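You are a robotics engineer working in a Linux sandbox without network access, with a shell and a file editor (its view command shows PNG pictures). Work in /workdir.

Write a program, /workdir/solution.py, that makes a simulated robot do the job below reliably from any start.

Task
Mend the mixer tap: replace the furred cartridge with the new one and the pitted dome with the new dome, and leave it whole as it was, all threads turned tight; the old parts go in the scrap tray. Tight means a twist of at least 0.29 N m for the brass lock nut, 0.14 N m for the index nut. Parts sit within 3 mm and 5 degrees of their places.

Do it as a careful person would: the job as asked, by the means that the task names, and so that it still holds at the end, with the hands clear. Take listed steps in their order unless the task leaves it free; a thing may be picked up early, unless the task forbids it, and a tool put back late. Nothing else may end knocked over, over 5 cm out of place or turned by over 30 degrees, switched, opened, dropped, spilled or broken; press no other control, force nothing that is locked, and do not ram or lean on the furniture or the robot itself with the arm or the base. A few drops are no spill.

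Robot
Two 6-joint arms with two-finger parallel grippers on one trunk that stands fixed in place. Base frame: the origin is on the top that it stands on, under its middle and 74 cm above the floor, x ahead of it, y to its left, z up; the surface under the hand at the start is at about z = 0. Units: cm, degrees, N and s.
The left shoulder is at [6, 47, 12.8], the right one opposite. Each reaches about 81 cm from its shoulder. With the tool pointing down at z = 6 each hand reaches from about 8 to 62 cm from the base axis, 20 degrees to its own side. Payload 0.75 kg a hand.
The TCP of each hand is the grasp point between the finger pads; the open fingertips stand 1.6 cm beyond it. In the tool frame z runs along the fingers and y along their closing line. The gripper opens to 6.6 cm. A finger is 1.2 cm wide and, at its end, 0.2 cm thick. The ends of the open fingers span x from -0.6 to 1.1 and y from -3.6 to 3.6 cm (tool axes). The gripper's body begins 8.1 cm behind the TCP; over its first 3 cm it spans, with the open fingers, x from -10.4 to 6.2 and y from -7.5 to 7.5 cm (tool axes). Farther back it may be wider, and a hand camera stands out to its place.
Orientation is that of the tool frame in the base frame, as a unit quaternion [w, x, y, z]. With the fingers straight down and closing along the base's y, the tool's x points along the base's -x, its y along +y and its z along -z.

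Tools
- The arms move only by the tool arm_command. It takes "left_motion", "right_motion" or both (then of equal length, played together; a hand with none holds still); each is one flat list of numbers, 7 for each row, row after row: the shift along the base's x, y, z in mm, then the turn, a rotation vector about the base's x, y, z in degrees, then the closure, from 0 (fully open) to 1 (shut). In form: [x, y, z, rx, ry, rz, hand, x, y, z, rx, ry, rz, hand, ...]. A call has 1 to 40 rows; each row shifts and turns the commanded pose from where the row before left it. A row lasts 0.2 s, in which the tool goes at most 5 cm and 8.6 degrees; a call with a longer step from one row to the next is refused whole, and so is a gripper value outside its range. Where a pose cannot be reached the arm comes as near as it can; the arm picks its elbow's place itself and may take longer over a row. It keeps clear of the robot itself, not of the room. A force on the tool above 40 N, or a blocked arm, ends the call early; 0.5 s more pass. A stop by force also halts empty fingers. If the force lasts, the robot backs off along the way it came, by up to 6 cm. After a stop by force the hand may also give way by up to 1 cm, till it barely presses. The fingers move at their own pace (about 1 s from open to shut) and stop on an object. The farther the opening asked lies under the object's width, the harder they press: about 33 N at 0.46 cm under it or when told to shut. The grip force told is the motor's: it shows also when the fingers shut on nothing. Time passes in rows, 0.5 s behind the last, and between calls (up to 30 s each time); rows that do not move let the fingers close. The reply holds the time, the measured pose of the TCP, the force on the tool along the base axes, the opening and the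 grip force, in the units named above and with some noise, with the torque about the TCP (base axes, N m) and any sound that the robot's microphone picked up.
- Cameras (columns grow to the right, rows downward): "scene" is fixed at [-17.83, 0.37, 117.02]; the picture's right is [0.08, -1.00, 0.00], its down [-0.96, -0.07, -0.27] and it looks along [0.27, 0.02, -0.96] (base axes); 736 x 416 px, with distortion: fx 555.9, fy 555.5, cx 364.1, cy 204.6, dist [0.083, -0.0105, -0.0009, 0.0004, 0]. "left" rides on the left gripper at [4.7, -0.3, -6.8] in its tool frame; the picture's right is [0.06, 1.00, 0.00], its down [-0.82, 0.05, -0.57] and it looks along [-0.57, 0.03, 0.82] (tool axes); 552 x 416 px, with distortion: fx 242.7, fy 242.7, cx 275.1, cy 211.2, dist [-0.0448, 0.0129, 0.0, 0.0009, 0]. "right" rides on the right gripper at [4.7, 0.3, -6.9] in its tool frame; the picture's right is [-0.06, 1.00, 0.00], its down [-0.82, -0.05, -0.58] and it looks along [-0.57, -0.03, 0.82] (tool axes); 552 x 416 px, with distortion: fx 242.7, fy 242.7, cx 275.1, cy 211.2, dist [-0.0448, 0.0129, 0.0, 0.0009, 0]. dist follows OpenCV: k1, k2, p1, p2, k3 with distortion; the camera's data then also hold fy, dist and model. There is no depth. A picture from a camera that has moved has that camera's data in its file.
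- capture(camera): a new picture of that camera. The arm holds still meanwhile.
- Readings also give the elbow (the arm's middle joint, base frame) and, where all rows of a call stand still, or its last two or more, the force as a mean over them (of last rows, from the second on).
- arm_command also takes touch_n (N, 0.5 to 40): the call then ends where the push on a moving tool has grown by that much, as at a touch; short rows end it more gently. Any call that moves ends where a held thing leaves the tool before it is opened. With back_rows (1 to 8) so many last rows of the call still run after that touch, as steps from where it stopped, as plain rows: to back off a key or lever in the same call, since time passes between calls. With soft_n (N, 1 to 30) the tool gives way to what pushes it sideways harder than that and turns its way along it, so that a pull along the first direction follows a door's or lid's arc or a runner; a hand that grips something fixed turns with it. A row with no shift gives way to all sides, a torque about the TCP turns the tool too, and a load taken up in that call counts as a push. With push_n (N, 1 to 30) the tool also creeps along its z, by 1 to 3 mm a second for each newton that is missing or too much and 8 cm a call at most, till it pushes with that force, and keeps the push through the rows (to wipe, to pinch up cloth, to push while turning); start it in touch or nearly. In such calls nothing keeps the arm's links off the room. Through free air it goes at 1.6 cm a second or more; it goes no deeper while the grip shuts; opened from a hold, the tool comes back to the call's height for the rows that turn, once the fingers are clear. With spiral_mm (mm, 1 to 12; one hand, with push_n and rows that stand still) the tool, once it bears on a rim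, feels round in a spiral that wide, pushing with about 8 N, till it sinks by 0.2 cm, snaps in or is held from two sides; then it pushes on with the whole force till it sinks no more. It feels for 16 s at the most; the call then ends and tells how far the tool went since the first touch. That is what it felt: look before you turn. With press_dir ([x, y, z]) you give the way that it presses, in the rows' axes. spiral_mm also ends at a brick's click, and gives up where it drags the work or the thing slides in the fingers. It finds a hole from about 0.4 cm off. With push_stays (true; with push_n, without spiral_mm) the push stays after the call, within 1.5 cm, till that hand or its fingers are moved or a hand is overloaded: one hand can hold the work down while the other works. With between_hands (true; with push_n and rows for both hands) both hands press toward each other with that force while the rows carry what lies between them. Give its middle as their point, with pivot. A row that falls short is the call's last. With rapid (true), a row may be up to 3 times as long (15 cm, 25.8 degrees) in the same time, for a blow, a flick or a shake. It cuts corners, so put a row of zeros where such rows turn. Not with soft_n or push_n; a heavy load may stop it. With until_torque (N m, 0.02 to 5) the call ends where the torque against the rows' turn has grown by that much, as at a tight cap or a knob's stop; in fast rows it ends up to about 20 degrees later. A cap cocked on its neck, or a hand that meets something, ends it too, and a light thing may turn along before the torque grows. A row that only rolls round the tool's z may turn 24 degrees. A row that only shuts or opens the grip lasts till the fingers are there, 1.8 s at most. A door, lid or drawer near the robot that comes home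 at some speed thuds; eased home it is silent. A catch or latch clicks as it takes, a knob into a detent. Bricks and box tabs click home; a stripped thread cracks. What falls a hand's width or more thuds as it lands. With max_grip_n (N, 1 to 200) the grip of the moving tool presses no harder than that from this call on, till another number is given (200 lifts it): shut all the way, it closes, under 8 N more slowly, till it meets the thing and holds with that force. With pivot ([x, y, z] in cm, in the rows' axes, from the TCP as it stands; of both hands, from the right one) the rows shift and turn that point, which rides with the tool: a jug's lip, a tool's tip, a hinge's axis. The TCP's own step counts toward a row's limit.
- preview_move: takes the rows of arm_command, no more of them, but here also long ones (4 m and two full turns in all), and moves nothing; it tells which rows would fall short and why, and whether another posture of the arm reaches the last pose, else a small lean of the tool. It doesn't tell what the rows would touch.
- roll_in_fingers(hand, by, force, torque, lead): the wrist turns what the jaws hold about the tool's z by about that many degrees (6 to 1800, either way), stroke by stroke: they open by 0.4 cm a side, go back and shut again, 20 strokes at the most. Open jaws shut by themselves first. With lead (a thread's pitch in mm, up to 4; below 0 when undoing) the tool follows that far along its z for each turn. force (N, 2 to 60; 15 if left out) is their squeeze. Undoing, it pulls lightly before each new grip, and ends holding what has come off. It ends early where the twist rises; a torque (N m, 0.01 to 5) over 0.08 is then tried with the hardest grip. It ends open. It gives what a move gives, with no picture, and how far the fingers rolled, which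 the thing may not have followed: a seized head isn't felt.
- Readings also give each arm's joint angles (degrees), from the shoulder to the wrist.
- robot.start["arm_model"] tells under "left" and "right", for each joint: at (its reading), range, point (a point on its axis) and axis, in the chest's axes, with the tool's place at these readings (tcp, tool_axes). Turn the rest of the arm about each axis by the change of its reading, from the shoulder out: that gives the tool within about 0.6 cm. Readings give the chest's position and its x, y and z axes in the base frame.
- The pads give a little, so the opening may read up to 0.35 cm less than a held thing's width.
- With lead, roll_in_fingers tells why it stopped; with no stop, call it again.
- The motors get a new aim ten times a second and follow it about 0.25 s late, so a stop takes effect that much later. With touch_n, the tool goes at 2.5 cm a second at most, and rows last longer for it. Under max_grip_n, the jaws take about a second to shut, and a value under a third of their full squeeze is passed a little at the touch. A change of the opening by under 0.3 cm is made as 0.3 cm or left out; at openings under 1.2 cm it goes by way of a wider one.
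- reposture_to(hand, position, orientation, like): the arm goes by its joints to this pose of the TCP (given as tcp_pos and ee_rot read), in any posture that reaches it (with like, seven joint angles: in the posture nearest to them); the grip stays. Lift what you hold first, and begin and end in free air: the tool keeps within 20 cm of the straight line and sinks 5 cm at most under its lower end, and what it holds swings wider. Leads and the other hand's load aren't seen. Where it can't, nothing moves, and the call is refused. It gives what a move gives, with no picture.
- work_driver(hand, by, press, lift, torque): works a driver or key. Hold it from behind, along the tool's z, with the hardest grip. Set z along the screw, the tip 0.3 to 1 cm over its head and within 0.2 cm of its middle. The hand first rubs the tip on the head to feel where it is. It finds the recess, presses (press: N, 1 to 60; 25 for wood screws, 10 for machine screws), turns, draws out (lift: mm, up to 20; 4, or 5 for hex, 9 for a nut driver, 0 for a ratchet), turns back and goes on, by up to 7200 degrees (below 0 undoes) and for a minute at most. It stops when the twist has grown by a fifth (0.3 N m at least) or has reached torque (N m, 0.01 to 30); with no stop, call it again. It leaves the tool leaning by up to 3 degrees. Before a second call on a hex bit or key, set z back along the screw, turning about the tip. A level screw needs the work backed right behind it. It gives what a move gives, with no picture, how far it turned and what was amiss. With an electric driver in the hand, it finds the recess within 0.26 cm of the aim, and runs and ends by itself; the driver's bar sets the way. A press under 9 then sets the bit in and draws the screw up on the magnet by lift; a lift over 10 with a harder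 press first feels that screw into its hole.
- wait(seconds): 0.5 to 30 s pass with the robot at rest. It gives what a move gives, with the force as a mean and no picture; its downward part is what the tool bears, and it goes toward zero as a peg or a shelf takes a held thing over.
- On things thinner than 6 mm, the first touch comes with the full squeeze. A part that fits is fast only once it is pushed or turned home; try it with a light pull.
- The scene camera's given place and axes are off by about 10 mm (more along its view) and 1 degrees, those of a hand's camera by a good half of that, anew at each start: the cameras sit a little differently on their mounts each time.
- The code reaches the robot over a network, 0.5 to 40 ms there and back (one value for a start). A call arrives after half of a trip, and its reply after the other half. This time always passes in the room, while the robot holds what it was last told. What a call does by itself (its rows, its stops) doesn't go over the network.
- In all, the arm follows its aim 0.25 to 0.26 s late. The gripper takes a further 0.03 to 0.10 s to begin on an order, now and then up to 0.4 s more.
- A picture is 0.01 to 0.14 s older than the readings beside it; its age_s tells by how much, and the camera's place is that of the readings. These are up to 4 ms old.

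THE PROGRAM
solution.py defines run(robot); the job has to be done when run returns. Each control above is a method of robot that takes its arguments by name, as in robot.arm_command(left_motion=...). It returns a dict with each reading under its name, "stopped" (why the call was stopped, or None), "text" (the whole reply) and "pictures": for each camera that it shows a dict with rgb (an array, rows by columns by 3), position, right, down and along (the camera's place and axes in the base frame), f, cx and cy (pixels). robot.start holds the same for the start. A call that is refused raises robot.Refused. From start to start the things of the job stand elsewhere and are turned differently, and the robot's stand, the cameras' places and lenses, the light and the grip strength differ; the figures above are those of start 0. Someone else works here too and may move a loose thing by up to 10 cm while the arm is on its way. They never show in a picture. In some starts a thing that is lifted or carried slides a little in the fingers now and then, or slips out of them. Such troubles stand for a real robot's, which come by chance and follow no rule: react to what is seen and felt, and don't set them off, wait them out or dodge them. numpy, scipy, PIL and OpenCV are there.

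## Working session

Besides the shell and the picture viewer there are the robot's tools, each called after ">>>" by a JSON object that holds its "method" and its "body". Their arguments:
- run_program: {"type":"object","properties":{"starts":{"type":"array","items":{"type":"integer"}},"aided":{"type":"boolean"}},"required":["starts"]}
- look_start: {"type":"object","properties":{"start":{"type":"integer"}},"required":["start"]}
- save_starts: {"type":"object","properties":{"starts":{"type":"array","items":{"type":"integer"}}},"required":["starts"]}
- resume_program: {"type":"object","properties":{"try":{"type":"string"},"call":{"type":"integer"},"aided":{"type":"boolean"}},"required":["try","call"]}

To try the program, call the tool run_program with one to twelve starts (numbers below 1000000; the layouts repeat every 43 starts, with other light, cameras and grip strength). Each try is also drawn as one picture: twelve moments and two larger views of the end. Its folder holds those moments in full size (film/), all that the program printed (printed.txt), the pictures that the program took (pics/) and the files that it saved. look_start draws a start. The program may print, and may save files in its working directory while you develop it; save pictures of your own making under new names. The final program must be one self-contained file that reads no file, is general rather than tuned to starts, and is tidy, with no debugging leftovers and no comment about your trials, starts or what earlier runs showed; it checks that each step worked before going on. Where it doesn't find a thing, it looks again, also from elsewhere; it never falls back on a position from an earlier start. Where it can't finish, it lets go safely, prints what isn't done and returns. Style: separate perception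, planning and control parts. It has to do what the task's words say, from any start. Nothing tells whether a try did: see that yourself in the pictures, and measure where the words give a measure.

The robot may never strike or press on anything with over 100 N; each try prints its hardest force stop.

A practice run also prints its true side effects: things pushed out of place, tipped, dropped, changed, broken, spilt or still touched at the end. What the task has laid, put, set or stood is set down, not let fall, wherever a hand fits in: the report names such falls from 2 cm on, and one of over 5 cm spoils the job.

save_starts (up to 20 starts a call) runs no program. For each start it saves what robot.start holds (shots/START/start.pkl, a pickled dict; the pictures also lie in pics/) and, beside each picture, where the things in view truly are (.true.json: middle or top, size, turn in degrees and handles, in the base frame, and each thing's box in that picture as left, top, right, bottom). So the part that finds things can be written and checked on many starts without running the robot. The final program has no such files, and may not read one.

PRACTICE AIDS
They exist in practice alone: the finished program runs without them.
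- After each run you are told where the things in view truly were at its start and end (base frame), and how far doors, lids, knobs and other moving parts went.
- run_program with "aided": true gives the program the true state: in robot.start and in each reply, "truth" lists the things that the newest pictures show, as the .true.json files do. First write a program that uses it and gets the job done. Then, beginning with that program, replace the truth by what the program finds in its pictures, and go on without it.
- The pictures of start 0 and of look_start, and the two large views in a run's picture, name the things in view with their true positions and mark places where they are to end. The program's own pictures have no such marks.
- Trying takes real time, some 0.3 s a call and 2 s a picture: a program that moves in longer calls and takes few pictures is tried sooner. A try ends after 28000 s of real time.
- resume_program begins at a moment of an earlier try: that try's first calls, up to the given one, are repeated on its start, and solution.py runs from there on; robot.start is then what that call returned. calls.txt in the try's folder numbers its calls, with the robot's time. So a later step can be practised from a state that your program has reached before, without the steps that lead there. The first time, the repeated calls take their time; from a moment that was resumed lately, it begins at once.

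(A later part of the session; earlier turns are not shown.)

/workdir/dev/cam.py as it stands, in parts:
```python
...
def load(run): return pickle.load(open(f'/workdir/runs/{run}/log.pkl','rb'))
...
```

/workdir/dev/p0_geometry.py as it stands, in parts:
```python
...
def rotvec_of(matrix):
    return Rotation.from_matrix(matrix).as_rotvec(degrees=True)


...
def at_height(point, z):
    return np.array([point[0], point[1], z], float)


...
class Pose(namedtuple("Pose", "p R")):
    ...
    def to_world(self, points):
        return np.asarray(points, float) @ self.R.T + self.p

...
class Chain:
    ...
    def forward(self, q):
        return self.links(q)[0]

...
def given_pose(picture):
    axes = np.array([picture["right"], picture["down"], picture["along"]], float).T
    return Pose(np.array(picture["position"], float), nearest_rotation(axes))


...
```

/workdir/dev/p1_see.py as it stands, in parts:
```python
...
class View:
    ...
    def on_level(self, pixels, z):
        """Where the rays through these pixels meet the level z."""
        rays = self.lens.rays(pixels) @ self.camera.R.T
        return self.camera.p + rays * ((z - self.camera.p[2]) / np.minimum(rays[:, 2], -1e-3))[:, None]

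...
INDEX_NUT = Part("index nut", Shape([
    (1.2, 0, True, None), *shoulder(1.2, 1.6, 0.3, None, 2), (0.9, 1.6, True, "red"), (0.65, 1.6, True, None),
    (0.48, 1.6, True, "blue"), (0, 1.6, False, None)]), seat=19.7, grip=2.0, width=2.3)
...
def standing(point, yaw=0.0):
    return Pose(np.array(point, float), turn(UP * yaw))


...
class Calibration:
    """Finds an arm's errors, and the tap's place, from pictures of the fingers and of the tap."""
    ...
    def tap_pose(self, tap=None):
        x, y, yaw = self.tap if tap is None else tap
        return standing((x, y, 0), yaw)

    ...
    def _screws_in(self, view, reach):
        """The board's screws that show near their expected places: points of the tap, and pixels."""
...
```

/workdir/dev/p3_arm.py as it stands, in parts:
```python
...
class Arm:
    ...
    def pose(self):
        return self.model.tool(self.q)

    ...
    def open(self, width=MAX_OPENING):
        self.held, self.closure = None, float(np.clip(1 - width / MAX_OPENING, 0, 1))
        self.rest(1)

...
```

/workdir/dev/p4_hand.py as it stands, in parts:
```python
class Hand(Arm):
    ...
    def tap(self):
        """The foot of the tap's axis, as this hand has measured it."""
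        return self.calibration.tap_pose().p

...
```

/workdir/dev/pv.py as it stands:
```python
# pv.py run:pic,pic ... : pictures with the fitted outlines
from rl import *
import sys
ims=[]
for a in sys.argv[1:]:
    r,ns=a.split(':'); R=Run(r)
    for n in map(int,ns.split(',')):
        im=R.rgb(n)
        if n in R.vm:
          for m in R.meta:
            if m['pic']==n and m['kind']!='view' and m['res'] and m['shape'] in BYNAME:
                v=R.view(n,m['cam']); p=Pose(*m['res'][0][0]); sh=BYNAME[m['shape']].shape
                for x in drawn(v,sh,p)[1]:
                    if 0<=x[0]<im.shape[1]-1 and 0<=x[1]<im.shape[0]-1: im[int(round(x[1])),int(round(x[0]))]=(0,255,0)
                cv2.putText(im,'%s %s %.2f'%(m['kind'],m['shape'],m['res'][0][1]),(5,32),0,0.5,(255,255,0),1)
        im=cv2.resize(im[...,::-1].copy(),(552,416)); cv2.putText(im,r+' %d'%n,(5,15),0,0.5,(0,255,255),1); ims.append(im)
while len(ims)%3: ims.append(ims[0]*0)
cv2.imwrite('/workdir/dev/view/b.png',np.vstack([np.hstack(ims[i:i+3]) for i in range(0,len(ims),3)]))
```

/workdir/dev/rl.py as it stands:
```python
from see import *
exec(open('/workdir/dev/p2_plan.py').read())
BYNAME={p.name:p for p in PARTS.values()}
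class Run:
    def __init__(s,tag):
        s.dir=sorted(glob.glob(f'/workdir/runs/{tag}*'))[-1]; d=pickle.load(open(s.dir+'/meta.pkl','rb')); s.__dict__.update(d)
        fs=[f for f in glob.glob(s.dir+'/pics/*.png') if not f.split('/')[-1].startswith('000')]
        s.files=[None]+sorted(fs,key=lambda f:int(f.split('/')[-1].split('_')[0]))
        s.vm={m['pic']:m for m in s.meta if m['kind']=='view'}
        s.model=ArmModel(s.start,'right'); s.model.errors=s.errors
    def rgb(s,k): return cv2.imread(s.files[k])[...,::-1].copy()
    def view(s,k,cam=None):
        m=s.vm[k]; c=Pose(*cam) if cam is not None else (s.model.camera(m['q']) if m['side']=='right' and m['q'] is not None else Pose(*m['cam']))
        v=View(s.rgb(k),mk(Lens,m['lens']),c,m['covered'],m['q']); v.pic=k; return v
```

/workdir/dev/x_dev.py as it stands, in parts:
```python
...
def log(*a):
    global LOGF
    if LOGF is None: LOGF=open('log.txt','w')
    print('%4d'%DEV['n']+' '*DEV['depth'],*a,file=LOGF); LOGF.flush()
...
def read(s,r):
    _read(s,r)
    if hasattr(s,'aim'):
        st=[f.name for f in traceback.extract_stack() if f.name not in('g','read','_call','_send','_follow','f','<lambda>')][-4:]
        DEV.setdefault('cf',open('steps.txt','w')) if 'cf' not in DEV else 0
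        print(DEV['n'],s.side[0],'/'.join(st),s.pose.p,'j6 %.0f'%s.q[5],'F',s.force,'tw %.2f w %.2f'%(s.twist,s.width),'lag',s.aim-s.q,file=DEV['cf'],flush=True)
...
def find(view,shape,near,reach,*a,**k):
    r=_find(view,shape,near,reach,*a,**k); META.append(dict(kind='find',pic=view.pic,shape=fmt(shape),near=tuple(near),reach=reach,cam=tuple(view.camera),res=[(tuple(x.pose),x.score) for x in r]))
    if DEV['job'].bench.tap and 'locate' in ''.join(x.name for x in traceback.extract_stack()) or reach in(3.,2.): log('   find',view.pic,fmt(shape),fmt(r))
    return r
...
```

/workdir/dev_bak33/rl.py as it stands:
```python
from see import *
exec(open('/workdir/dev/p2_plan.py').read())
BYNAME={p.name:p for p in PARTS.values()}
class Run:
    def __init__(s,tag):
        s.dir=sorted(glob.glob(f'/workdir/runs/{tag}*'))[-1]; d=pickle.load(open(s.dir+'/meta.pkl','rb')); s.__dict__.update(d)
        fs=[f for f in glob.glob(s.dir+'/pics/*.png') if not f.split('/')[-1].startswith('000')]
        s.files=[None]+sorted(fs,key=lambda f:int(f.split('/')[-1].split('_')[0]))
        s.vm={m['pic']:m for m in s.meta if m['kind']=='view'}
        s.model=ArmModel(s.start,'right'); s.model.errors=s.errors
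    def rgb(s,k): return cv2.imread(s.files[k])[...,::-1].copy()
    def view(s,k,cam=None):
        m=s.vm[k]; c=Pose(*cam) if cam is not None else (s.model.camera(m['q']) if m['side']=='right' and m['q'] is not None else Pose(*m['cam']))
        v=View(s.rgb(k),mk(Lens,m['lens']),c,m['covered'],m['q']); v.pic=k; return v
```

```bash
cd /workdir/runs; head -40 038_start56/log.txt | cut -c1-250; grep see_on_tap 038_start56/log.txt | cut -c1-170; cd ../dev; python3 pv.py 038_start56:18,19,20,21,22,23
```

```text
   0 > survey
   5  fit_fingers . 6.61 -> 1.00
  32  > calibrate [36.78 -5.48  0.  ]/0 20.00 index nut 19.70
  47   fit_tap [., ., .] index nut 19.70 -> None [1, 1, 1, 1] q 4 [-0.01 -0.79  0.06  1.24 -2.85  0.53  0.69  0.04 -0.46 -0.47  0.49 -0.45] [35.06 -4.57  0.  ]
  47      find 11 index nut [[34.21 -5.81 20.71]/3 s0.54]
  47      find 12 index nut [[34.91 -4.81 20.  ]/3 s0.59]
  47      find 13 index nut [[34.97 -4.67 19.83]/3 s0.63]
  47      find 14 index nut [[34.83 -4.89 20.34]/3 s0.64]
  47   fit_tap [., ., .] index nut 19.70 -> None [3, 3, 3, 3] q 12 [ 0.05  0.28 -0.62  2.74 -2.87  2.59  0.71  0.   -0.43 -0.71  0.7  -0.46] [34.62 -4.16  0.7 ]
  47   fit_tap [., ., .] index nut 19.70 -> None [3, 3, 3, 3] q 12 [ 0.04  0.34 -0.68  2.78 -2.81  2.28  0.71  0.   -0.43 -0.72  0.7  -0.46] [34.57 -4.16  1.02]
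  67   fit_tap [., ., .] index nut 19.70 1.50 9 -> None [3, 3, 3, 3, 3, 3, 2, 2, 4, 4] q 27 [ 0.04  0.23 -0.5   2.71 -2.92  2.45  0.7  -0.   -0.42 -0.7   0.72 -0.47] [34.6  -4.19  0.93]
  67   fit_tap [., ., .] index nut 19.70 0.80 3 -> None [3, 3, 3, 3, 3, 3, 2, 2, 4, 4] q 27 [ 0.04  0.23 -0.5   2.71 -2.93  2.47  0.7  -0.   -0.42 -0.7   0.72 -0.47] [34.61 -4.18  0.92]
  67  swing 0.67 -> None
  67 TAP [34.1  -3.85  0.  ]/2 true [34. -5.  0.] lever 121.3 tray [ 41.42 -21.15   0.  ]/99 [40.9, -22.5, 1.3] [('new cartridge', array([31.52, 12.14, -0.13]), [32.0, 10.9, 5.0]), ('new dome', array([18.79,  0.74, -0.03]), [18.8, -0.1, 2.2])]
  67 > remove index nut .
  67  > detach index nut
  67   > grip_on_tap index nut -60.59
  80    find_leaning [21, 22, 23] [33.76 -4.15 19.69]/121 s0.71 tilt 2 dir -148 mid [33.74 -4.17 20.49] [([34.0, -5.0, 20.5], 0)]
  80    see_on_tap index nut -> [33.76 -4.15 19.69]/121 s0.09 TRUE [34.  -5.  19.7] tilt 0 err [-0.34 -0.3  -0.01]
  93    slide [34.1  -3.85 21.7 ]/y-61/t0 4.00 -> -0.08 p [34.11 -3.85 21.62] F [ 9.  10.7  4.5]
  94    close 30.00 -> 2.32
  94   > unscrew index nut
 113    close 30.00 -> 2.28
 128    close 30.00 -> 2.28
 143    close 30.00 -> 2.28
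 159    close 30.00 -> 2.32
 171    close 30.00 -> 2.32
 182    close 30.00 -> 2.28
 191    slide [34.21 -3.79 23.39]/y80/t1 7.00 -> -0.62 p [34.13 -3.84 24.01] F [3.7 6.2 2.1]
 194   inspect -> None index nut hold [ 0.09 -0.    2.17] pitch -0.2 s0.81 TRUE [34.3 -4.9 21.9] tilt 2 err [-0.4  -0.31  0.08]
 194  > park
 199   > set_down [ 19. -12.   0.] -102.95
 203    inspect -> None index nut hold [0.08 0.   2.19] pitch -0.3 s0.78 TRUE [ 18.4 -12.7   3.6] tilt 1 err [ 0.21 -0.43 -0.01]
 211    slide [ 19.01 -11.91   1.19]/y75/t0 3.00 -> 0.95 p [ 19.07 -11.78   2.14] F [0.1 0.5 8.1]
 216       find 27 index nut [[ 19.02 -11.74  -0.09]/-103 s0.69]
 216    measure index nut [ 19.05 -11.87   0.  ]/-103 2.00 -> [ 19.02 -11.74  -0.09]/-103 TRUE [ 18.8 -12.4   0. ] tilt 0 err [ 0.12 -0.49 -0.09]
 216 > remove lever .
 216  > detach lever
 216   > grip_on_tap lever 121.26
 223    see_on_tap lever -> [34.14 -3.88 17.23]/121 s0.60 TRUE [34.02 -4.99 17.3 ] tilt 0 err [ 0.01 -0.04 -0.07]
  80    see_on_tap index nut -> [33.76 -4.15 19.69]/121 s0.09 TRUE [34.  -5.  19.7] tilt 0 err [-0.34 -0.3  -0.01]
 223    see_on_tap lever -> [34.14 -3.88 17.23]/121 s0.60 TRUE [34.02 -4.99 17.3 ] tilt 0 err [ 0.01 -0.04 -0.07]
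 277    see_on_tap lever -> [34.09 -4.   17.57]/125 s0.52 TRUE [34.02 -4.99 17.6 ] tilt 7 err [-0.04 -0.16 -0.03]
 323    see_on_tap pitted dome -> [34.15 -3.81 12.85]/121 s0.65 TRUE [34.  -5.  12.9] tilt 0 err [ 0.05  0.05 -0.05]
 380    see_on_tap lock nut -> [34.08 -3.83 12.98]/121 s0.65 TRUE [34. -5. 13.] tilt 0 err [-0.02  0.03 -0.02]
 483    see_on_tap lock nut -> [34.14 -3.76 13.47]/121 s0.75 TRUE [34.  -5.  13.5] tilt 0 err [ 0.04  0.1  -0.03]
 527    see_on_tap furred cartridge -> [34.12 -3.88 10.62]/121 s0.61 TRUE [34.  -5.  10.6] tilt 0 err [ 0.01 -0.03  0.02]
 596    see_on_tap furred cartridge -> [33.54 -4.33 12.95]/121 s0.08 TRUE [34.4 -4.5 12.9] tilt 8 err [-0.96 -0.98  0.05]
 745    see_on_tap new cartridge -> [34.16 -3.83 10.49]/121 s0.33 TRUE [34.7 -5.6 12.5] tilt 13 err [-0.65  0.63 -2.01]
 765    see_on_tap new cartridge -> [34.23 -3.86 10.88]/121 s0.40 TRUE [34.7 -5.6 12.5] tilt 13 err [-0.57  0.59 -1.62]
 781    see_on_tap new cartridge -> [34.19 -3.83 10.55]/121 s0.29 TRUE [34.7 -5.6 12.5] tilt 13 err [-0.61  0.62 -1.95]
 794    see_on_tap new cartridge -> [34.24 -3.84 10.5 ]/121 s0.29 TRUE [34.7 -5.6 12.5] tilt 13 err [-0.57  0.61 -2.  ]
```

View /workdir/dev/view/b.png

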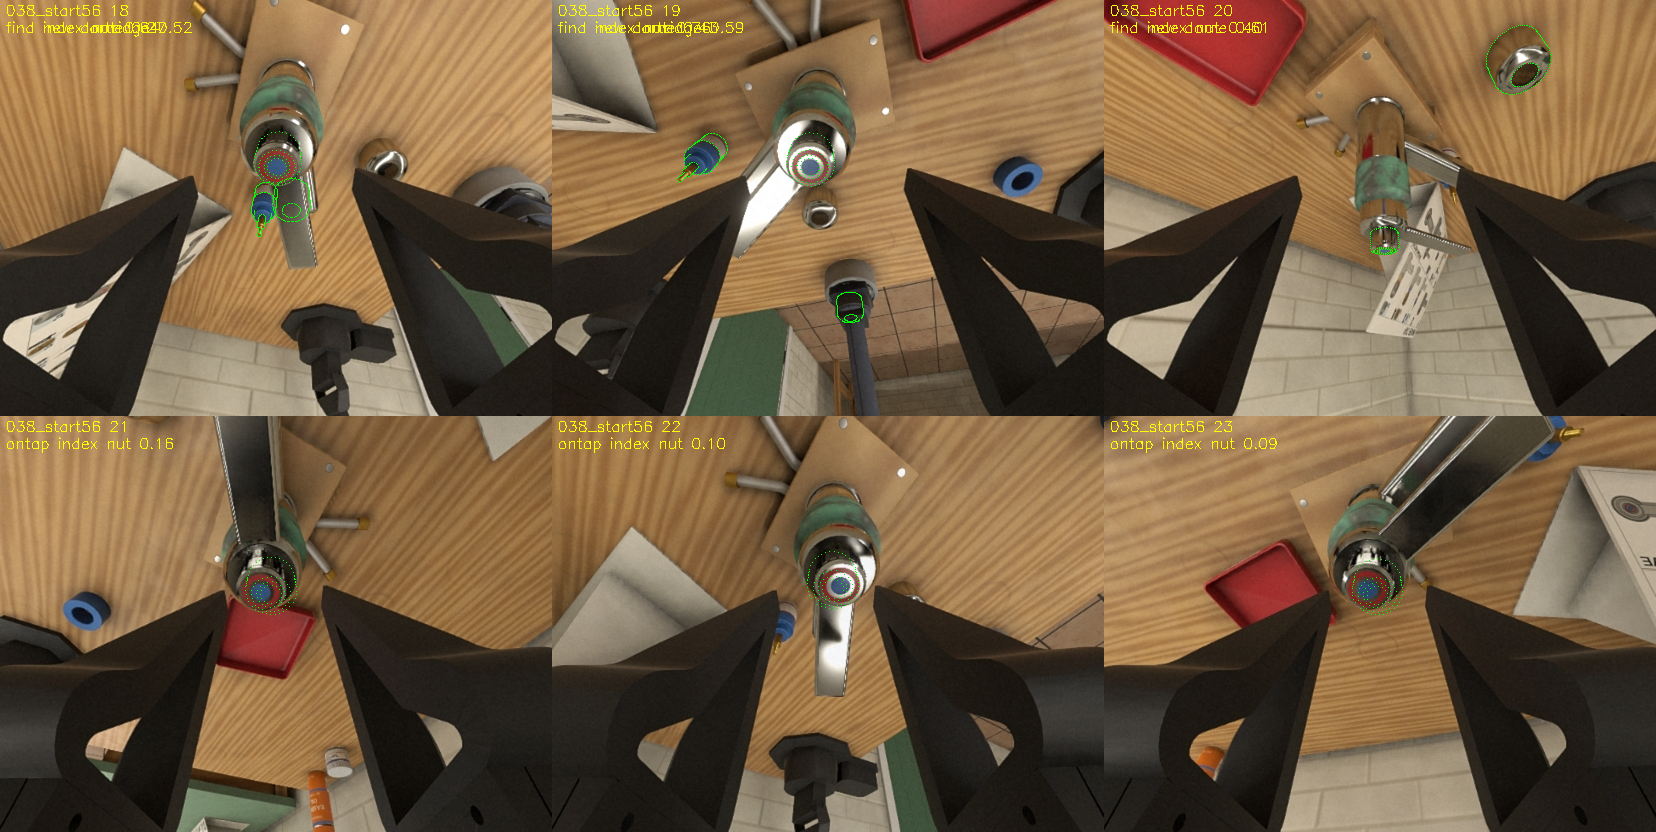

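```bash
cd /workdir/dev; python3 - <<'E'
import sys; sys.path.insert(0,'.')
from rl import *
np.set_printoptions(precision=2,suppress=True,linewidth=200)
R=Run('038_start56')
import json
for k in list(range(11,31))+[34,39,44,47,48,49,50,51]:
    if k not in R.vm: continue
    m=R.vm[k]; v=R.view(k); 
    e=''
    if k<24:
        s=find(v,INDEX_NUT.shape,standing(at_height(R.tap,19.7)),1.5,0.02)
        if s: e=(s[0].pose.p-R.tap,round(s[0].score,2))
    j=json.load(open(R.files[k].replace('.png','.json')))
    print(k,m['q'],m['tool'][0],'w %.1f'%m['w'],e, j.get('age_s'))
E
awk '$1>=60 && $1<=96' ../runs/038_start56/steps.txt | cut -c1-170
```

```text
11 [53.51 -7.81 87.92  0.01 81.12  0.1 ] [ 28.48 -16.6   29.55] w 6.6 (array([ 0.06,  0.02, 19.7 ]), 0.51) 0.023
12 [ 53.5   12.25  62.32   0.1  100.24   0.1 ] [ 31.5  -12.48  28.92] w 6.6 (array([-0.02,  0.01, 19.7 ]), 0.57) 0.025
13 [ 53.54  28.39  36.85  -0.08 114.95 -44.8 ] [33.76 -9.46 28.93] w 6.6 (array([ 0.02,  0.05, 19.7 ]), 0.66) 0.044
14 [ 53.27  28.7   36.17   0.09 115.26  45.  ] [33.94 -9.51 29.  ] w 6.6 (array([-0.  ,  0.03, 19.7 ]), 0.66) 0.033
15 [ 56.29  36.43  30.53  -2.7  115.82 108.  ] [33.92 -5.03 25.18] w 6.6 (array([ 0.04,  0.07, 19.7 ]), 0.69) 0.041
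16 [ 56.4   34.09  35.39  -2.9  108.3   52.1 ] [34.66 -3.87 24.95] w 6.6 (array([-0.01,  0.  , 19.7 ]), 0.7) 0.047
17 [ 56.23  33.72  36.09  -2.83 108.85  -2.6 ] [34.55 -4.26 24.9 ] w 6.6 (array([ 0.01, -0.03, 19.7 ]), 0.68) 0.044
18 [ 56.24  33.39  36.51  -2.89 108.52 -57.5 ] [34.55 -4.29 24.99] w 6.6 (array([ 0.03,  0.01, 19.7 ]), 0.64) 0.037
19 [  56.14   38.17   27.78   -2.89  117.19 -112.7 ] [34.23 -4.92 24.96] w 6.6 (array([-0.04, -0.01, 19.7 ]), 0.75) 0.044
20 [ 56.37  -9.65 101.79  -3.01  66.12  -1.8 ] [ 27.87 -14.2   24.29] w 6.6 (array([ 0.15,  0.26, 19.7 ]), 0.38) 0.036
21 [ 56.15  44.29  17.2   -2.72 121.61 114.7 ] [34.21 -3.77 24.46] w 4.0 (array([-0.39, -0.33, 19.7 ]), 0.72) 0.026
22 [ 56.39  43.36  19.46  -2.81 119.86 -72.6 ] [34.16 -3.52 24.25] w 4.0 (array([-0.3 , -0.27, 19.7 ]), 0.81) 0.038
23 [ 56.27  44.55  17.46  -2.51 121.87  67.7 ] [34.04 -3.74 24.11] w 4.0 (array([-0.39, -0.34, 19.7 ]), 0.66) 0.024
24 [ 56.4   43.84  18.75  -3.2  121.56 -25.5 ] [34.02 -3.93 24.15] w 2.3  0.026
25 [ 47.29   3.26  83.01  -2.81  96.53 -24.  ] [ 31.34 -18.9   24.48] w 2.3  0.044
26 [ 69.49  11.   109.92  -3.01  62.72  -6.8 ] [ 18.74 -11.89   5.77] w 2.3  0.032
27 [ 69.13  11.44 108.11  -2.89  63.83  -7.6 ] [ 19.15 -11.33   6.31] w 3.5  0.028
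28 [ 56.17  38.27  33.82  -2.78 111.65 -66.9 ] [34.24 -3.75 21.94] w 6.1  0.024
29 [ 56.09  36.72  28.96  -2.71 112.7  -67.  ] [34.34 -3.69 25.75] w 6.0  0.052
30 [ 56.21  37.6   25.    -2.9  115.4  -72.5 ] [34.15 -3.89 26.86] w 6.0  0.038
34 [ 85.55  -6.74 136.41  -2.77  46.72  -2.1 ] [  7.85 -18.98   4.38] w 4.3  0.021
39 [17.89  0.85 83.49 -2.7  98.63 10.3 ] [ 40.53 -35.37  25.78] w 5.4  0.024
44 [ 56.33  42.13  22.7   -2.59 118.35 115.2 ] [34.1  -3.58 23.84] w 4.7  0.041
47 [ 52.03   2.11 120.81  -3.24  58.95   5.4 ] [ 26.04 -20.89   6.36] w 5.9  0.021
48 [ 56.04  38.65  33.16  -2.48 112.48  -2.7 ] [34.2  -3.84 21.92] w 5.1  0.043
49 [ 56.17  35.25  29.44  -2.61 112.36  -2.4 ] [34.09 -3.87 26.84] w 5.0  0.052
50 [ 56.13  42.17  15.68  -2.79 121.09 -72.6 ] [34.15 -3.95 27.07] w 5.0  0.05
51 [ 56.24  40.19  19.98  -2.59 117.98  67.6 ] [34.17 -3.64 26.9 ] w 5.0  0.031
61 r _views_of_tap/go/glide/travel [34.22 -4.91 24.96] j6 -113 F [-6.7 -9.7 -4.8] tw -0.12 w 6.61 lag [-0.02 -0.97  0.26  0.09 -0.62 -0.12]
62 r _views_of_tap/look/picture/rest [34.23 -4.92 24.96] j6 -113 F [-7.3 -8.5 -5. ] tw -0.12 w 6.61 lag [-0.   -1.04  0.37  0.06 -0.73 -0.02]
64 r _views_of_tap/go/glide/travel [ 27.8  -14.26  25.59] j6 -3 F [2.9 3.9 2.5] tw 0.08 w 6.61 lag [ 0.39 -1.35  0.15 -0.15 -0.47  0.77]
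65 r _views_of_tap/go/glide/travel [ 27.85 -14.21  24.4 ] j6 -2 F [ 1.2 -0.5  2.2] tw 0.06 w 6.61 lag [ 0.24 -0.13 -0.29  0.12 -0.2   0.21]
66 r _views_of_tap/look/picture/rest [ 27.87 -14.2   24.29] j6 -2 F [0.1 0.1 2.1] tw 0.03 w 6.61 lag [ 0.23 -0.24 -0.36  0.16 -0.13  0.11]
68 r detach/grip_on_tap/open/rest [ 27.46 -13.98  24.25] j6 -2 F [ 0.3 -0.7  0.6] tw 0.07 w 3.99 lag [ 0.21 -0.25 -0.37  0.15 -0.13  0.11]
69 r grip_on_tap/go/glide/travel [ 27.45 -14.    24.45] j6 -2 F [-2.5 -4.9 -2.6] tw 0.09 w 3.99 lag [ 0.21 -0.34 -0.85  0.15 -0.27  0.11]
70 r grip_on_tap/go/glide/travel [34.18 -3.76 24.45] j6 115 F [-3.6 -5.  -2.3] tw 0.05 w 3.99 lag [-0.1   1.28 -4.2  -0.1   1.79  0.73]
71 r see_on_tap/look/picture/rest [34.21 -3.77 24.46] j6 115 F [-3.8 -5.4 -1.3] tw 0.08 w 3.99 lag [-0.06  0.79 -3.22 -0.09  1.25  0.63]
73 r see_on_tap/go/glide/travel [33.98 -3.84 25.1 ] j6 -72 F [-2.4 -3.4 -1.1] tw -0.11 w 3.99 lag [ 0.18 -2.42  3.25  0.1  -2.19 -0.31]
74 r see_on_tap/go/glide/travel [34.19 -3.53 24.25] j6 -73 F [5.4 8.4 2.7] tw -0.03 w 3.99 lag [-0.29 -2.12  0.3   0.1  -0.23 -0.19]
75 r see_on_tap/look/picture/rest [34.16 -3.52 24.25] j6 -73 F [5.7 9.5 3.6] tw -0.04 w 3.99 lag [-0.29 -2.12  0.3   0.   -0.23 -0.19]
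77 r see_on_tap/go/glide/travel [34.32 -3.6  24.38] j6 -73 F [ 6.6 10.9  4.1] tw -0.01 w 3.99 lag [-0.12 -2.72  1.26  0.09 -1.31  0.11]
78 r see_on_tap/go/glide/travel [34.04 -3.74 24.11] j6 68 F [-4.3 -4.9 -2.6] tw 0.07 w 3.99 lag [-0.17 -1.26  0.9  -0.15 -0.82  0.4 ]
79 r see_on_tap/look/picture/rest [34.04 -3.74 24.11] j6 68 F [-3.4 -6.1 -2.7] tw 0.10 w 3.99 lag [-0.17 -1.26  0.9  -0.15 -0.82  0.4 ]
81 r grip_on_tap/go/glide/travel [34.22 -3.94 24.93] j6 68 F [ 8.  10.6  5.2] tw 0.06 w 3.99 lag [ 0.05 -2.89  1.59  0.06 -1.35  0.4 ]
82 r grip_on_tap/go/glide/travel [34.28 -3.75 24.38] j6 115 F [-2.1 -3.7 -1.3] tw 0.07 w 3.99 lag [ 0.32 -1.41  1.05  0.04 -0.57  0.36]
83 r settle/settle/glide/travel [33.93 -4.11 26.01] j6 115 F [-0.4 -2.3 -0.1] tw -0.10 w 3.99 lag [ 0.29 -2.79  3.77  0.03 -2.21 -0.12]
84 r settle/settle/glide/travel [34.2  -3.37 22.52] j6 115 F [6.4 7.6 2.5] tw 0.03 w 3.99 lag [ 0.12 -1.19 -2.13 -0.06  0.83  0.18]
85 r settle/settle/glide/travel [34.13 -3.79 25.07] j6 115 F [-0.3  1.1  1.7] tw -0.07 w 3.99 lag [-0.19  0.19 -1.68 -0.1   1.   -0.16]
86 r settle/settle/glide/travel [34.27 -3.75 23.75] j6 115 F [3.6 7.3 1.5] tw -0.03 w 3.99 lag [-0.14  0.32 -4.27 -0.06  2.19 -0.06]
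87 r settle/settle/glide/travel [34.23 -3.95 24.49] j6 115 F [-1.3 -2.6  0.5] tw 0.15 w 3.99 lag [ 0.46 -0.93  0.35 -0.03 -0.23  0.64]
88 r settle/settle/nudge/travel [34.09 -3.9  24.07] j6 115 F [-0.2  0.1  1.1] tw 0.04 w 3.99 lag [ 0.44 -2.    1.56  0.03 -1.24  0.54]
89 r settle/settle/glide/travel [34.04 -3.89 24.5 ] j6 115 F [4.  5.3 0.6] tw 0.09 w 3.99 lag [ 0.41 -0.55 -2.89 -0.16  1.41  0.31]
90 r grip_on_tap/_come_down_and_shut/slide/lean [34.17 -3.96 23.34] j6 115 F [ 8.  11.9  5. ] tw -0.06 w 3.99 lag [ 0.21 -2.5   0.96 -0.13 -0.57 -0.07]
91 r grip_on_tap/_come_down_and_shut/slide/lean [33.95 -3.81 22.46] j6 115 F [ 8.6 11.7  4.7] tw 0.08 w 3.99 lag [ 0.17 -2.61  1.09  0.12 -0.77  0.15]
92 r grip_on_tap/_come_down_and_shut/slide/lean [34.13 -3.89 21.77] j6 115 F [ 7.3 11.7  4.2] tw -0.08 w 3.99 lag [-0.12 -2.7   1.38 -0.12 -0.97 -0.3 ]
93 r grip_on_tap/_come_down_and_shut/slide/lean [34.11 -3.85 21.62] j6 115 F [ 9.  10.7  4.5] tw -0.02 w 3.99 lag [ 0.29 -2.66  1.15 -0.17 -0.79 -0.3 ]
94 r grip_on_tap/_come_down_and_shut/shut_on/close [34.12 -3.85 21.62] j6 115 F [4.9 7.3 1.9] tw -0.06 w 2.32 lag [ 0.26 -2.74  1.28 -0.08 -0.87 -0.3 ]
95 r fetch/detach/unscrew/lean [34.13 -3.81 21.65] j6 115 F [ -8.  -12.   -5.9] tw 0.01 w 2.32 lag [ 0.02 -0.47 -2.23  0.01  0.69  0.07]
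96 r detach/unscrew/roll/roll [34.15 -3.79 21.69] j6 69 F [ -9.3 -13.8  -5.4] tw -0.15 w 2.32 lag [ 0.03 -1.56 -0.2   0.01 -0.88 -0.73]
```

```bash
cd /workdir/dev; python3 - <<'E'
import sys; sys.path.insert(0,'.')
from rl import *
np.set_printoptions(precision=2,suppress=True,linewidth=200)
R=Run('038_start56')
print(R.model.chain.limits.T)
import json
for k in (15,16,19,20,21,22,23,24,28,44,49,50,51):
    m=R.vm[k]; j=json.load(open(R.files[k].replace('.png','.json')))
    g=given_pose(j); c=R.model.chain.forward(m['q'])@R.model.given_mount
    print(k,m['q'],c.p-g.p,rotvec_of(c.R@g.R.T))
# residuals of single views against truth in many runs, by wrist pitch and elbow
rows=[]
for d in sorted(glob.glob('/workdir/runs/03[4-8]*')):
    try: R=Run(d.split('/')[-1])
    except Exception: continue
    for m in R.meta:
        if m['kind']=='ontap' and R.vm[m['pic']]['side']=='right':
            q=R.vm[m['pic']]['q']
            if q[2]<27: rows.append((q[2],q[4],R.errors[4],m['res'][0][1],d[-11:],m['pic'],m['shape']))
for r in sorted(rows): print('%.1f %.1f off %.1f s%.2f'%r[:4],*r[4:])
E
```

```text
[[-175. -104.    2. -175. -105. -175.]
 [ 175.   70.  178.  175.  126.  175.]]
15 [ 56.29  36.43  30.53  -2.7  115.82 108.  ] [-0.   -0.05 -0.04] [ 0.04  0.07 -0.13]
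16 [ 56.4   34.09  35.39  -2.9  108.3   52.1 ] [ 0.06 -0.02 -0.03] [-0.01  0.   -0.04]
19 [  56.14   38.17   27.78   -2.89  117.19 -112.7 ] [-0.05  0.01 -0.02] [ 0.09 -0.03 -0.05]
20 [ 56.37  -9.65 101.79  -3.01  66.12  -1.8 ] [0.03 0.06 0.02] [ 0.05 -0.03 -0.12]
21 [ 56.15  44.29  17.2   -2.72 121.61 114.7 ] [ 0.   -0.04 -0.03] [ 0.04  0.08 -0.12]
22 [ 56.39  43.36  19.46  -2.81 119.86 -72.6 ] [-0.03  0.06 -0.01] [ 0.11 -0.08 -0.04]
23 [ 56.27  44.55  17.46  -2.51 121.87  67.7 ] [ 0.04 -0.03  0.01] [ 0.06  0.03 -0.06]
24 [ 56.4   43.84  18.75  -3.2  121.56 -25.5 ] [-0.01  0.04 -0.02] [ 0.03 -0.06 -0.04]
28 [ 56.17  38.27  33.82  -2.78 111.65 -66.9 ] [-0.05  0.07 -0.03] [ 0.03 -0.06 -0.06]
44 [ 56.33  42.13  22.7   -2.59 118.35 115.2 ] [-0.01 -0.06  0.02] [ 0.07  0.05 -0.09]
49 [ 56.17  35.25  29.44  -2.61 112.36  -2.4 ] [ 0.03  0.04 -0.01] [-0.02 -0.03 -0.14]
50 [ 56.13  42.17  15.68  -2.79 121.09 -72.6 ] [-0.01  0.06 -0.01] [ 0.07 -0.   -0.04]
51 [ 56.24  40.19  19.98  -2.59 117.98  67.6 ] [ 0.04 -0.02 -0.02] [ 0.02 -0.01 -0.08]
13.9 123.7 off -3.1 s0.02 034_start13 95 index nut
13.9 124.0 off -2.0 s0.65 037_start40 28 lever
14.4 123.4 off -0.2 s0.32 038_start41 58 new cartridge
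15.5 123.2 off -2.0 s0.50 038_start40 84 lever
15.7 121.1 off -2.9 s0.18 038_start56 50 furred cartridge
16.1 122.9 off -2.0 s0.49 038_start40 76 new dome
16.3 121.5 off -0.2 s0.28 038_start41 47 furred cartridge
16.6 120.2 off -2.9 s0.52 038_start56 31 lever
16.8 122.6 off -2.0 s0.00 038_start40 45 furred cartridge
17.2 121.6 off -2.9 s0.16 038_start56 21 index nut
17.4 122.1 off -2.0 s0.72 037_start40 41 lock nut
17.5 121.9 off -2.9 s0.09 038_start56 23 index nut
17.7 121.9 off -2.0 s0.24 037_start40 47 furred cartridge
17.8 121.2 off -3.1 s0.04 034_start13 94 index nut
18.1 121.8 off -2.0 s0.72 038_start40 39 lock nut
18.1 121.8 off -2.0 s0.64 038_start40 27 lever
18.9 120.3 off -0.3 s0.40 037_start41 48 furred cartridge
19.2 120.8 off -2.0 s0.66 038_start40 57 new cartridge
19.5 119.9 off -2.9 s0.10 038_start56 22 index nut
20.0 118.0 off -2.9 s0.08 038_start56 51 furred cartridge
20.2 120.3 off -2.0 s0.63 037_start40 34 pitted dome
20.4 120.1 off -2.0 s0.74 038_start40 67 lock nut
20.9 119.7 off -0.3 s0.50 037_start41 50 furred cartridge
20.9 118.7 off 0.2 s0.14 038_start44 71 new cartridge
21.1 118.2 off 0.2 s0.06 038_start44 79 new cartridge
21.3 118.6 off -0.3 s0.64 037_start41 34 pitted dome
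21.3 117.6 off 0.7 s0.55 /037_start5 41 lock nut
21.9 117.8 off 0.2 s0.38 038_start44 106 lever
22.0 118.9 off -0.2 s0.37 038_start41 59 new cartridge
22.2 118.3 off -0.2 s0.74 038_start41 67 lock nut
22.3 118.3 off -0.2 s0.49 038_start41 77 new dome
22.5 117.3 off 0.7 s0.00 /037_start5 47 furred cartridge
22.5 117.3 off 0.2 s0.52 038_start44 98 new dome
22.8 116.7 off 0.7 s0.66 /037_start5 34 pitted dome
22.9 117.7 off -0.2 s0.74 038_start41 39 lock nut
22.9 116.8 off 0.7 s0.56 /037_start5 28 lever
22.9 117.1 off 0.2 s0.75 038_start44 89 lock nut
23.0 118.5 off -0.2 s0.35 038_start41 45 furred cartridge
23.2 117.7 off -0.3 s0.00 037_start41 47 furred cartridge
23.2 117.3 off -0.2 s0.25 038_start41 85 lever
23.3 117.1 off 0.2 s0.41 038_start44 27 lever
23.5 117.7 off -0.2 s0.64 038_start41 27 lever
24.0 116.7 off 0.2 s0.19 038_start44 47 furred cartridge
24.2 116.4 off 0.2 s0.76 038_start44 41 lock nut
24.4 117.3 off -0.3 s0.54 037_start41 28 lever
24.9 117.1 off -0.2 s0.69 038_start41 57 new cartridge
25.0 115.4 off -2.9 s0.53 038_start56 30 lever
25.2 116.6 off -0.3 s0.73 037_start41 41 lock nut
25.2 115.2 off -2.9 s0.40 038_start56 75 new cartridge
25.4 117.0 off -0.3 s0.06 037_start41 49 furred cartridge
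26.8 115.5 off -1.6 s0.70 /034_start9 21 index nut
```

```bash
cd /workdir/dev; cat > t9.py <<'E'
from rl import *
import sys
np.set_printoptions(precision=2,suppress=True,linewidth=200)
R=Run(sys.argv[1]); cal=Calibration(R.model)
import re
m=re.search(r'TAP \[(.*?)\]/(-?\d+)',open(R.dir+'/log.txt').read())
# yaw of the board from the calibration log
L=open(R.dir+'/log.txt').read().split('\n'); i=[k for k,l in enumerate(L) if ' swing ' in l][0]
yaw=float(L[i-1].split('[')[-1].strip(' ]').split()[-1])+float(L[i].split()[2])
cal.tap=np.r_[R.tap[:2],yaw]
for k in map(int,sys.argv[2:]):
    if k not in R.vm or R.vm[k]['side']!='right': continue
    v=R.view(k); marks=cal._screws_in(v,14); out=[]
    for p,px in marks:
        w=cal.tap_pose().to_world(p); out.append((v.on_level([px],4.3)[0]-w)[:2])
    print(k,R.vm[k]['q'],*out)
E
python3 t9.py 038_start56 11 12 13 14 15 16 17 18 19 20 21 22 23 28 30 31 36 37 41 44 48 49 50 51; python3 t9.py 037_start40 15 19 21 27 28 34 41 47 48 49
```

```text
11 [53.51 -7.81 87.92  0.01 81.12  0.1 ] [-0.03 -0.05] [-0.02 -0.03]
12 [ 53.5   12.25  62.32   0.1  100.24   0.1 ] [-0.03 -0.08] [-0.07 -0.05]
13 [ 53.54  28.39  36.85  -0.08 114.95 -44.8 ] [0.05 0.03] [0.03 0.02]
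14 [ 53.27  28.7   36.17   0.09 115.26  45.  ] [ 0.02 -0.01] [ 0.   -0.01]
15 [ 56.29  36.43  30.53  -2.7  115.82 108.  ] [0.04 0.08] [0.01 0.01]
16 [ 56.4   34.09  35.39  -2.9  108.3   52.1 ] [ 0.03 -0.02] [ 0.   -0.02]
17 [ 56.23  33.72  36.09  -2.83 108.85  -2.6 ] [ 0.02 -0.04]
18 [ 56.24  33.39  36.51  -2.89 108.52 -57.5 ] [0.05 0.07]
19 [  56.14   38.17   27.78   -2.89  117.19 -112.7 ] [-0.06 -0.  ] [-0.04 -0.02] [-0.01 -0.05]
20 [ 56.37  -9.65 101.79  -3.01  66.12  -1.8 ] [ 0.01 -0.02] [0.02 0.12] [-0.03 -0.02]
21 [ 56.15  44.29  17.2   -2.72 121.61 114.7 ] [-0.39 -0.28]
22 [ 56.39  43.36  19.46  -2.81 119.86 -72.6 ] [-0.29 -0.18] [-0.26 -0.25]
23 [ 56.27  44.55  17.46  -2.51 121.87  67.7 ] [-0.44 -0.33]
28 [ 56.17  38.27  33.82  -2.78 111.65 -66.9 ] [0.03 0.01] [ 0.07 -0.02]
30 [ 56.21  37.6   25.    -2.9  115.4  -72.5 ] [-0.07 -0.05] [-0.05 -0.12]
31 [ 56.13  41.67  16.57  -2.49 120.17  67.5 ] [-0.37 -0.38] [-0.41 -0.34]
36 [ 56.37  38.53  33.93  -3.01 111.57  -2.6 ] [ 0. -0.]
37 [ 56.43  44.25  17.99  -2.89 121.73  -2.9 ] [-0.32 -0.37]
41 [ 31.98  22.49  88.68  -3.31  71.79 -29.9 ]
44 [ 56.33  42.13  22.7   -2.59 118.35 115.2 ] [-0.23 -0.11] [-0.29 -0.2 ]
48 [ 56.04  38.65  33.16  -2.48 112.48  -2.7 ] [ 0.02 -0.01] [-0.11 -0.05]
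49 [ 56.17  35.25  29.44  -2.61 112.36  -2.4 ] [ 0.08 -0.03]
50 [ 56.13  42.17  15.68  -2.79 121.09 -72.6 ] [-0.35 -0.35] [-0.36 -0.37]
51 [ 56.24  40.19  19.98  -2.59 117.98  67.6 ] [-0.24 -0.21] [-0.28 -0.28] [-0.3  -0.26]
15 [ 67.7   33.78  37.16   1.   110.97 109.  ] [0.07 0.06] [-0.01  0.03]
19 [  67.76   33.43   36.4     0.98  112.38 -111.2 ] [-0.03  0.01] [-0.04 -0.02] [0.02 0.  ]
21 [ 67.81  37.28  30.88   0.9  113.89 118.4 ] [0.07 0.04] [-0.03  0.02]
27 [ 67.98  34.61  39.92   0.89 107.62 -51.6 ] [0.02 0.02]
28 [ 68.    43.76  13.94   0.9  124.02 -51.5 ] [-0.05 -0.05] [-0.07 -0.04]
34 [ 67.93  41.29  20.21   0.98 120.32   0.7 ] [-0.   -0.03]
41 [ 67.99  42.61  17.4    1.1  122.09 118.6 ] [0.02 0.04] [-0.07 -0.01]
47 [ 68.08  41.81  17.71   0.89 121.91   0.6 ] [0.07 0.07] [0. 0.]
48 [ 67.93  32.51  34.67   1.21 109.66 -69.5 ] [0.02 0.01] [ 0.04 -0.02]
49 [ 68.12  34.2   31.02   1.01 112.02  71.1 ] [0.08 0.09] [-0.  0.] [-0.03  0.02]
```

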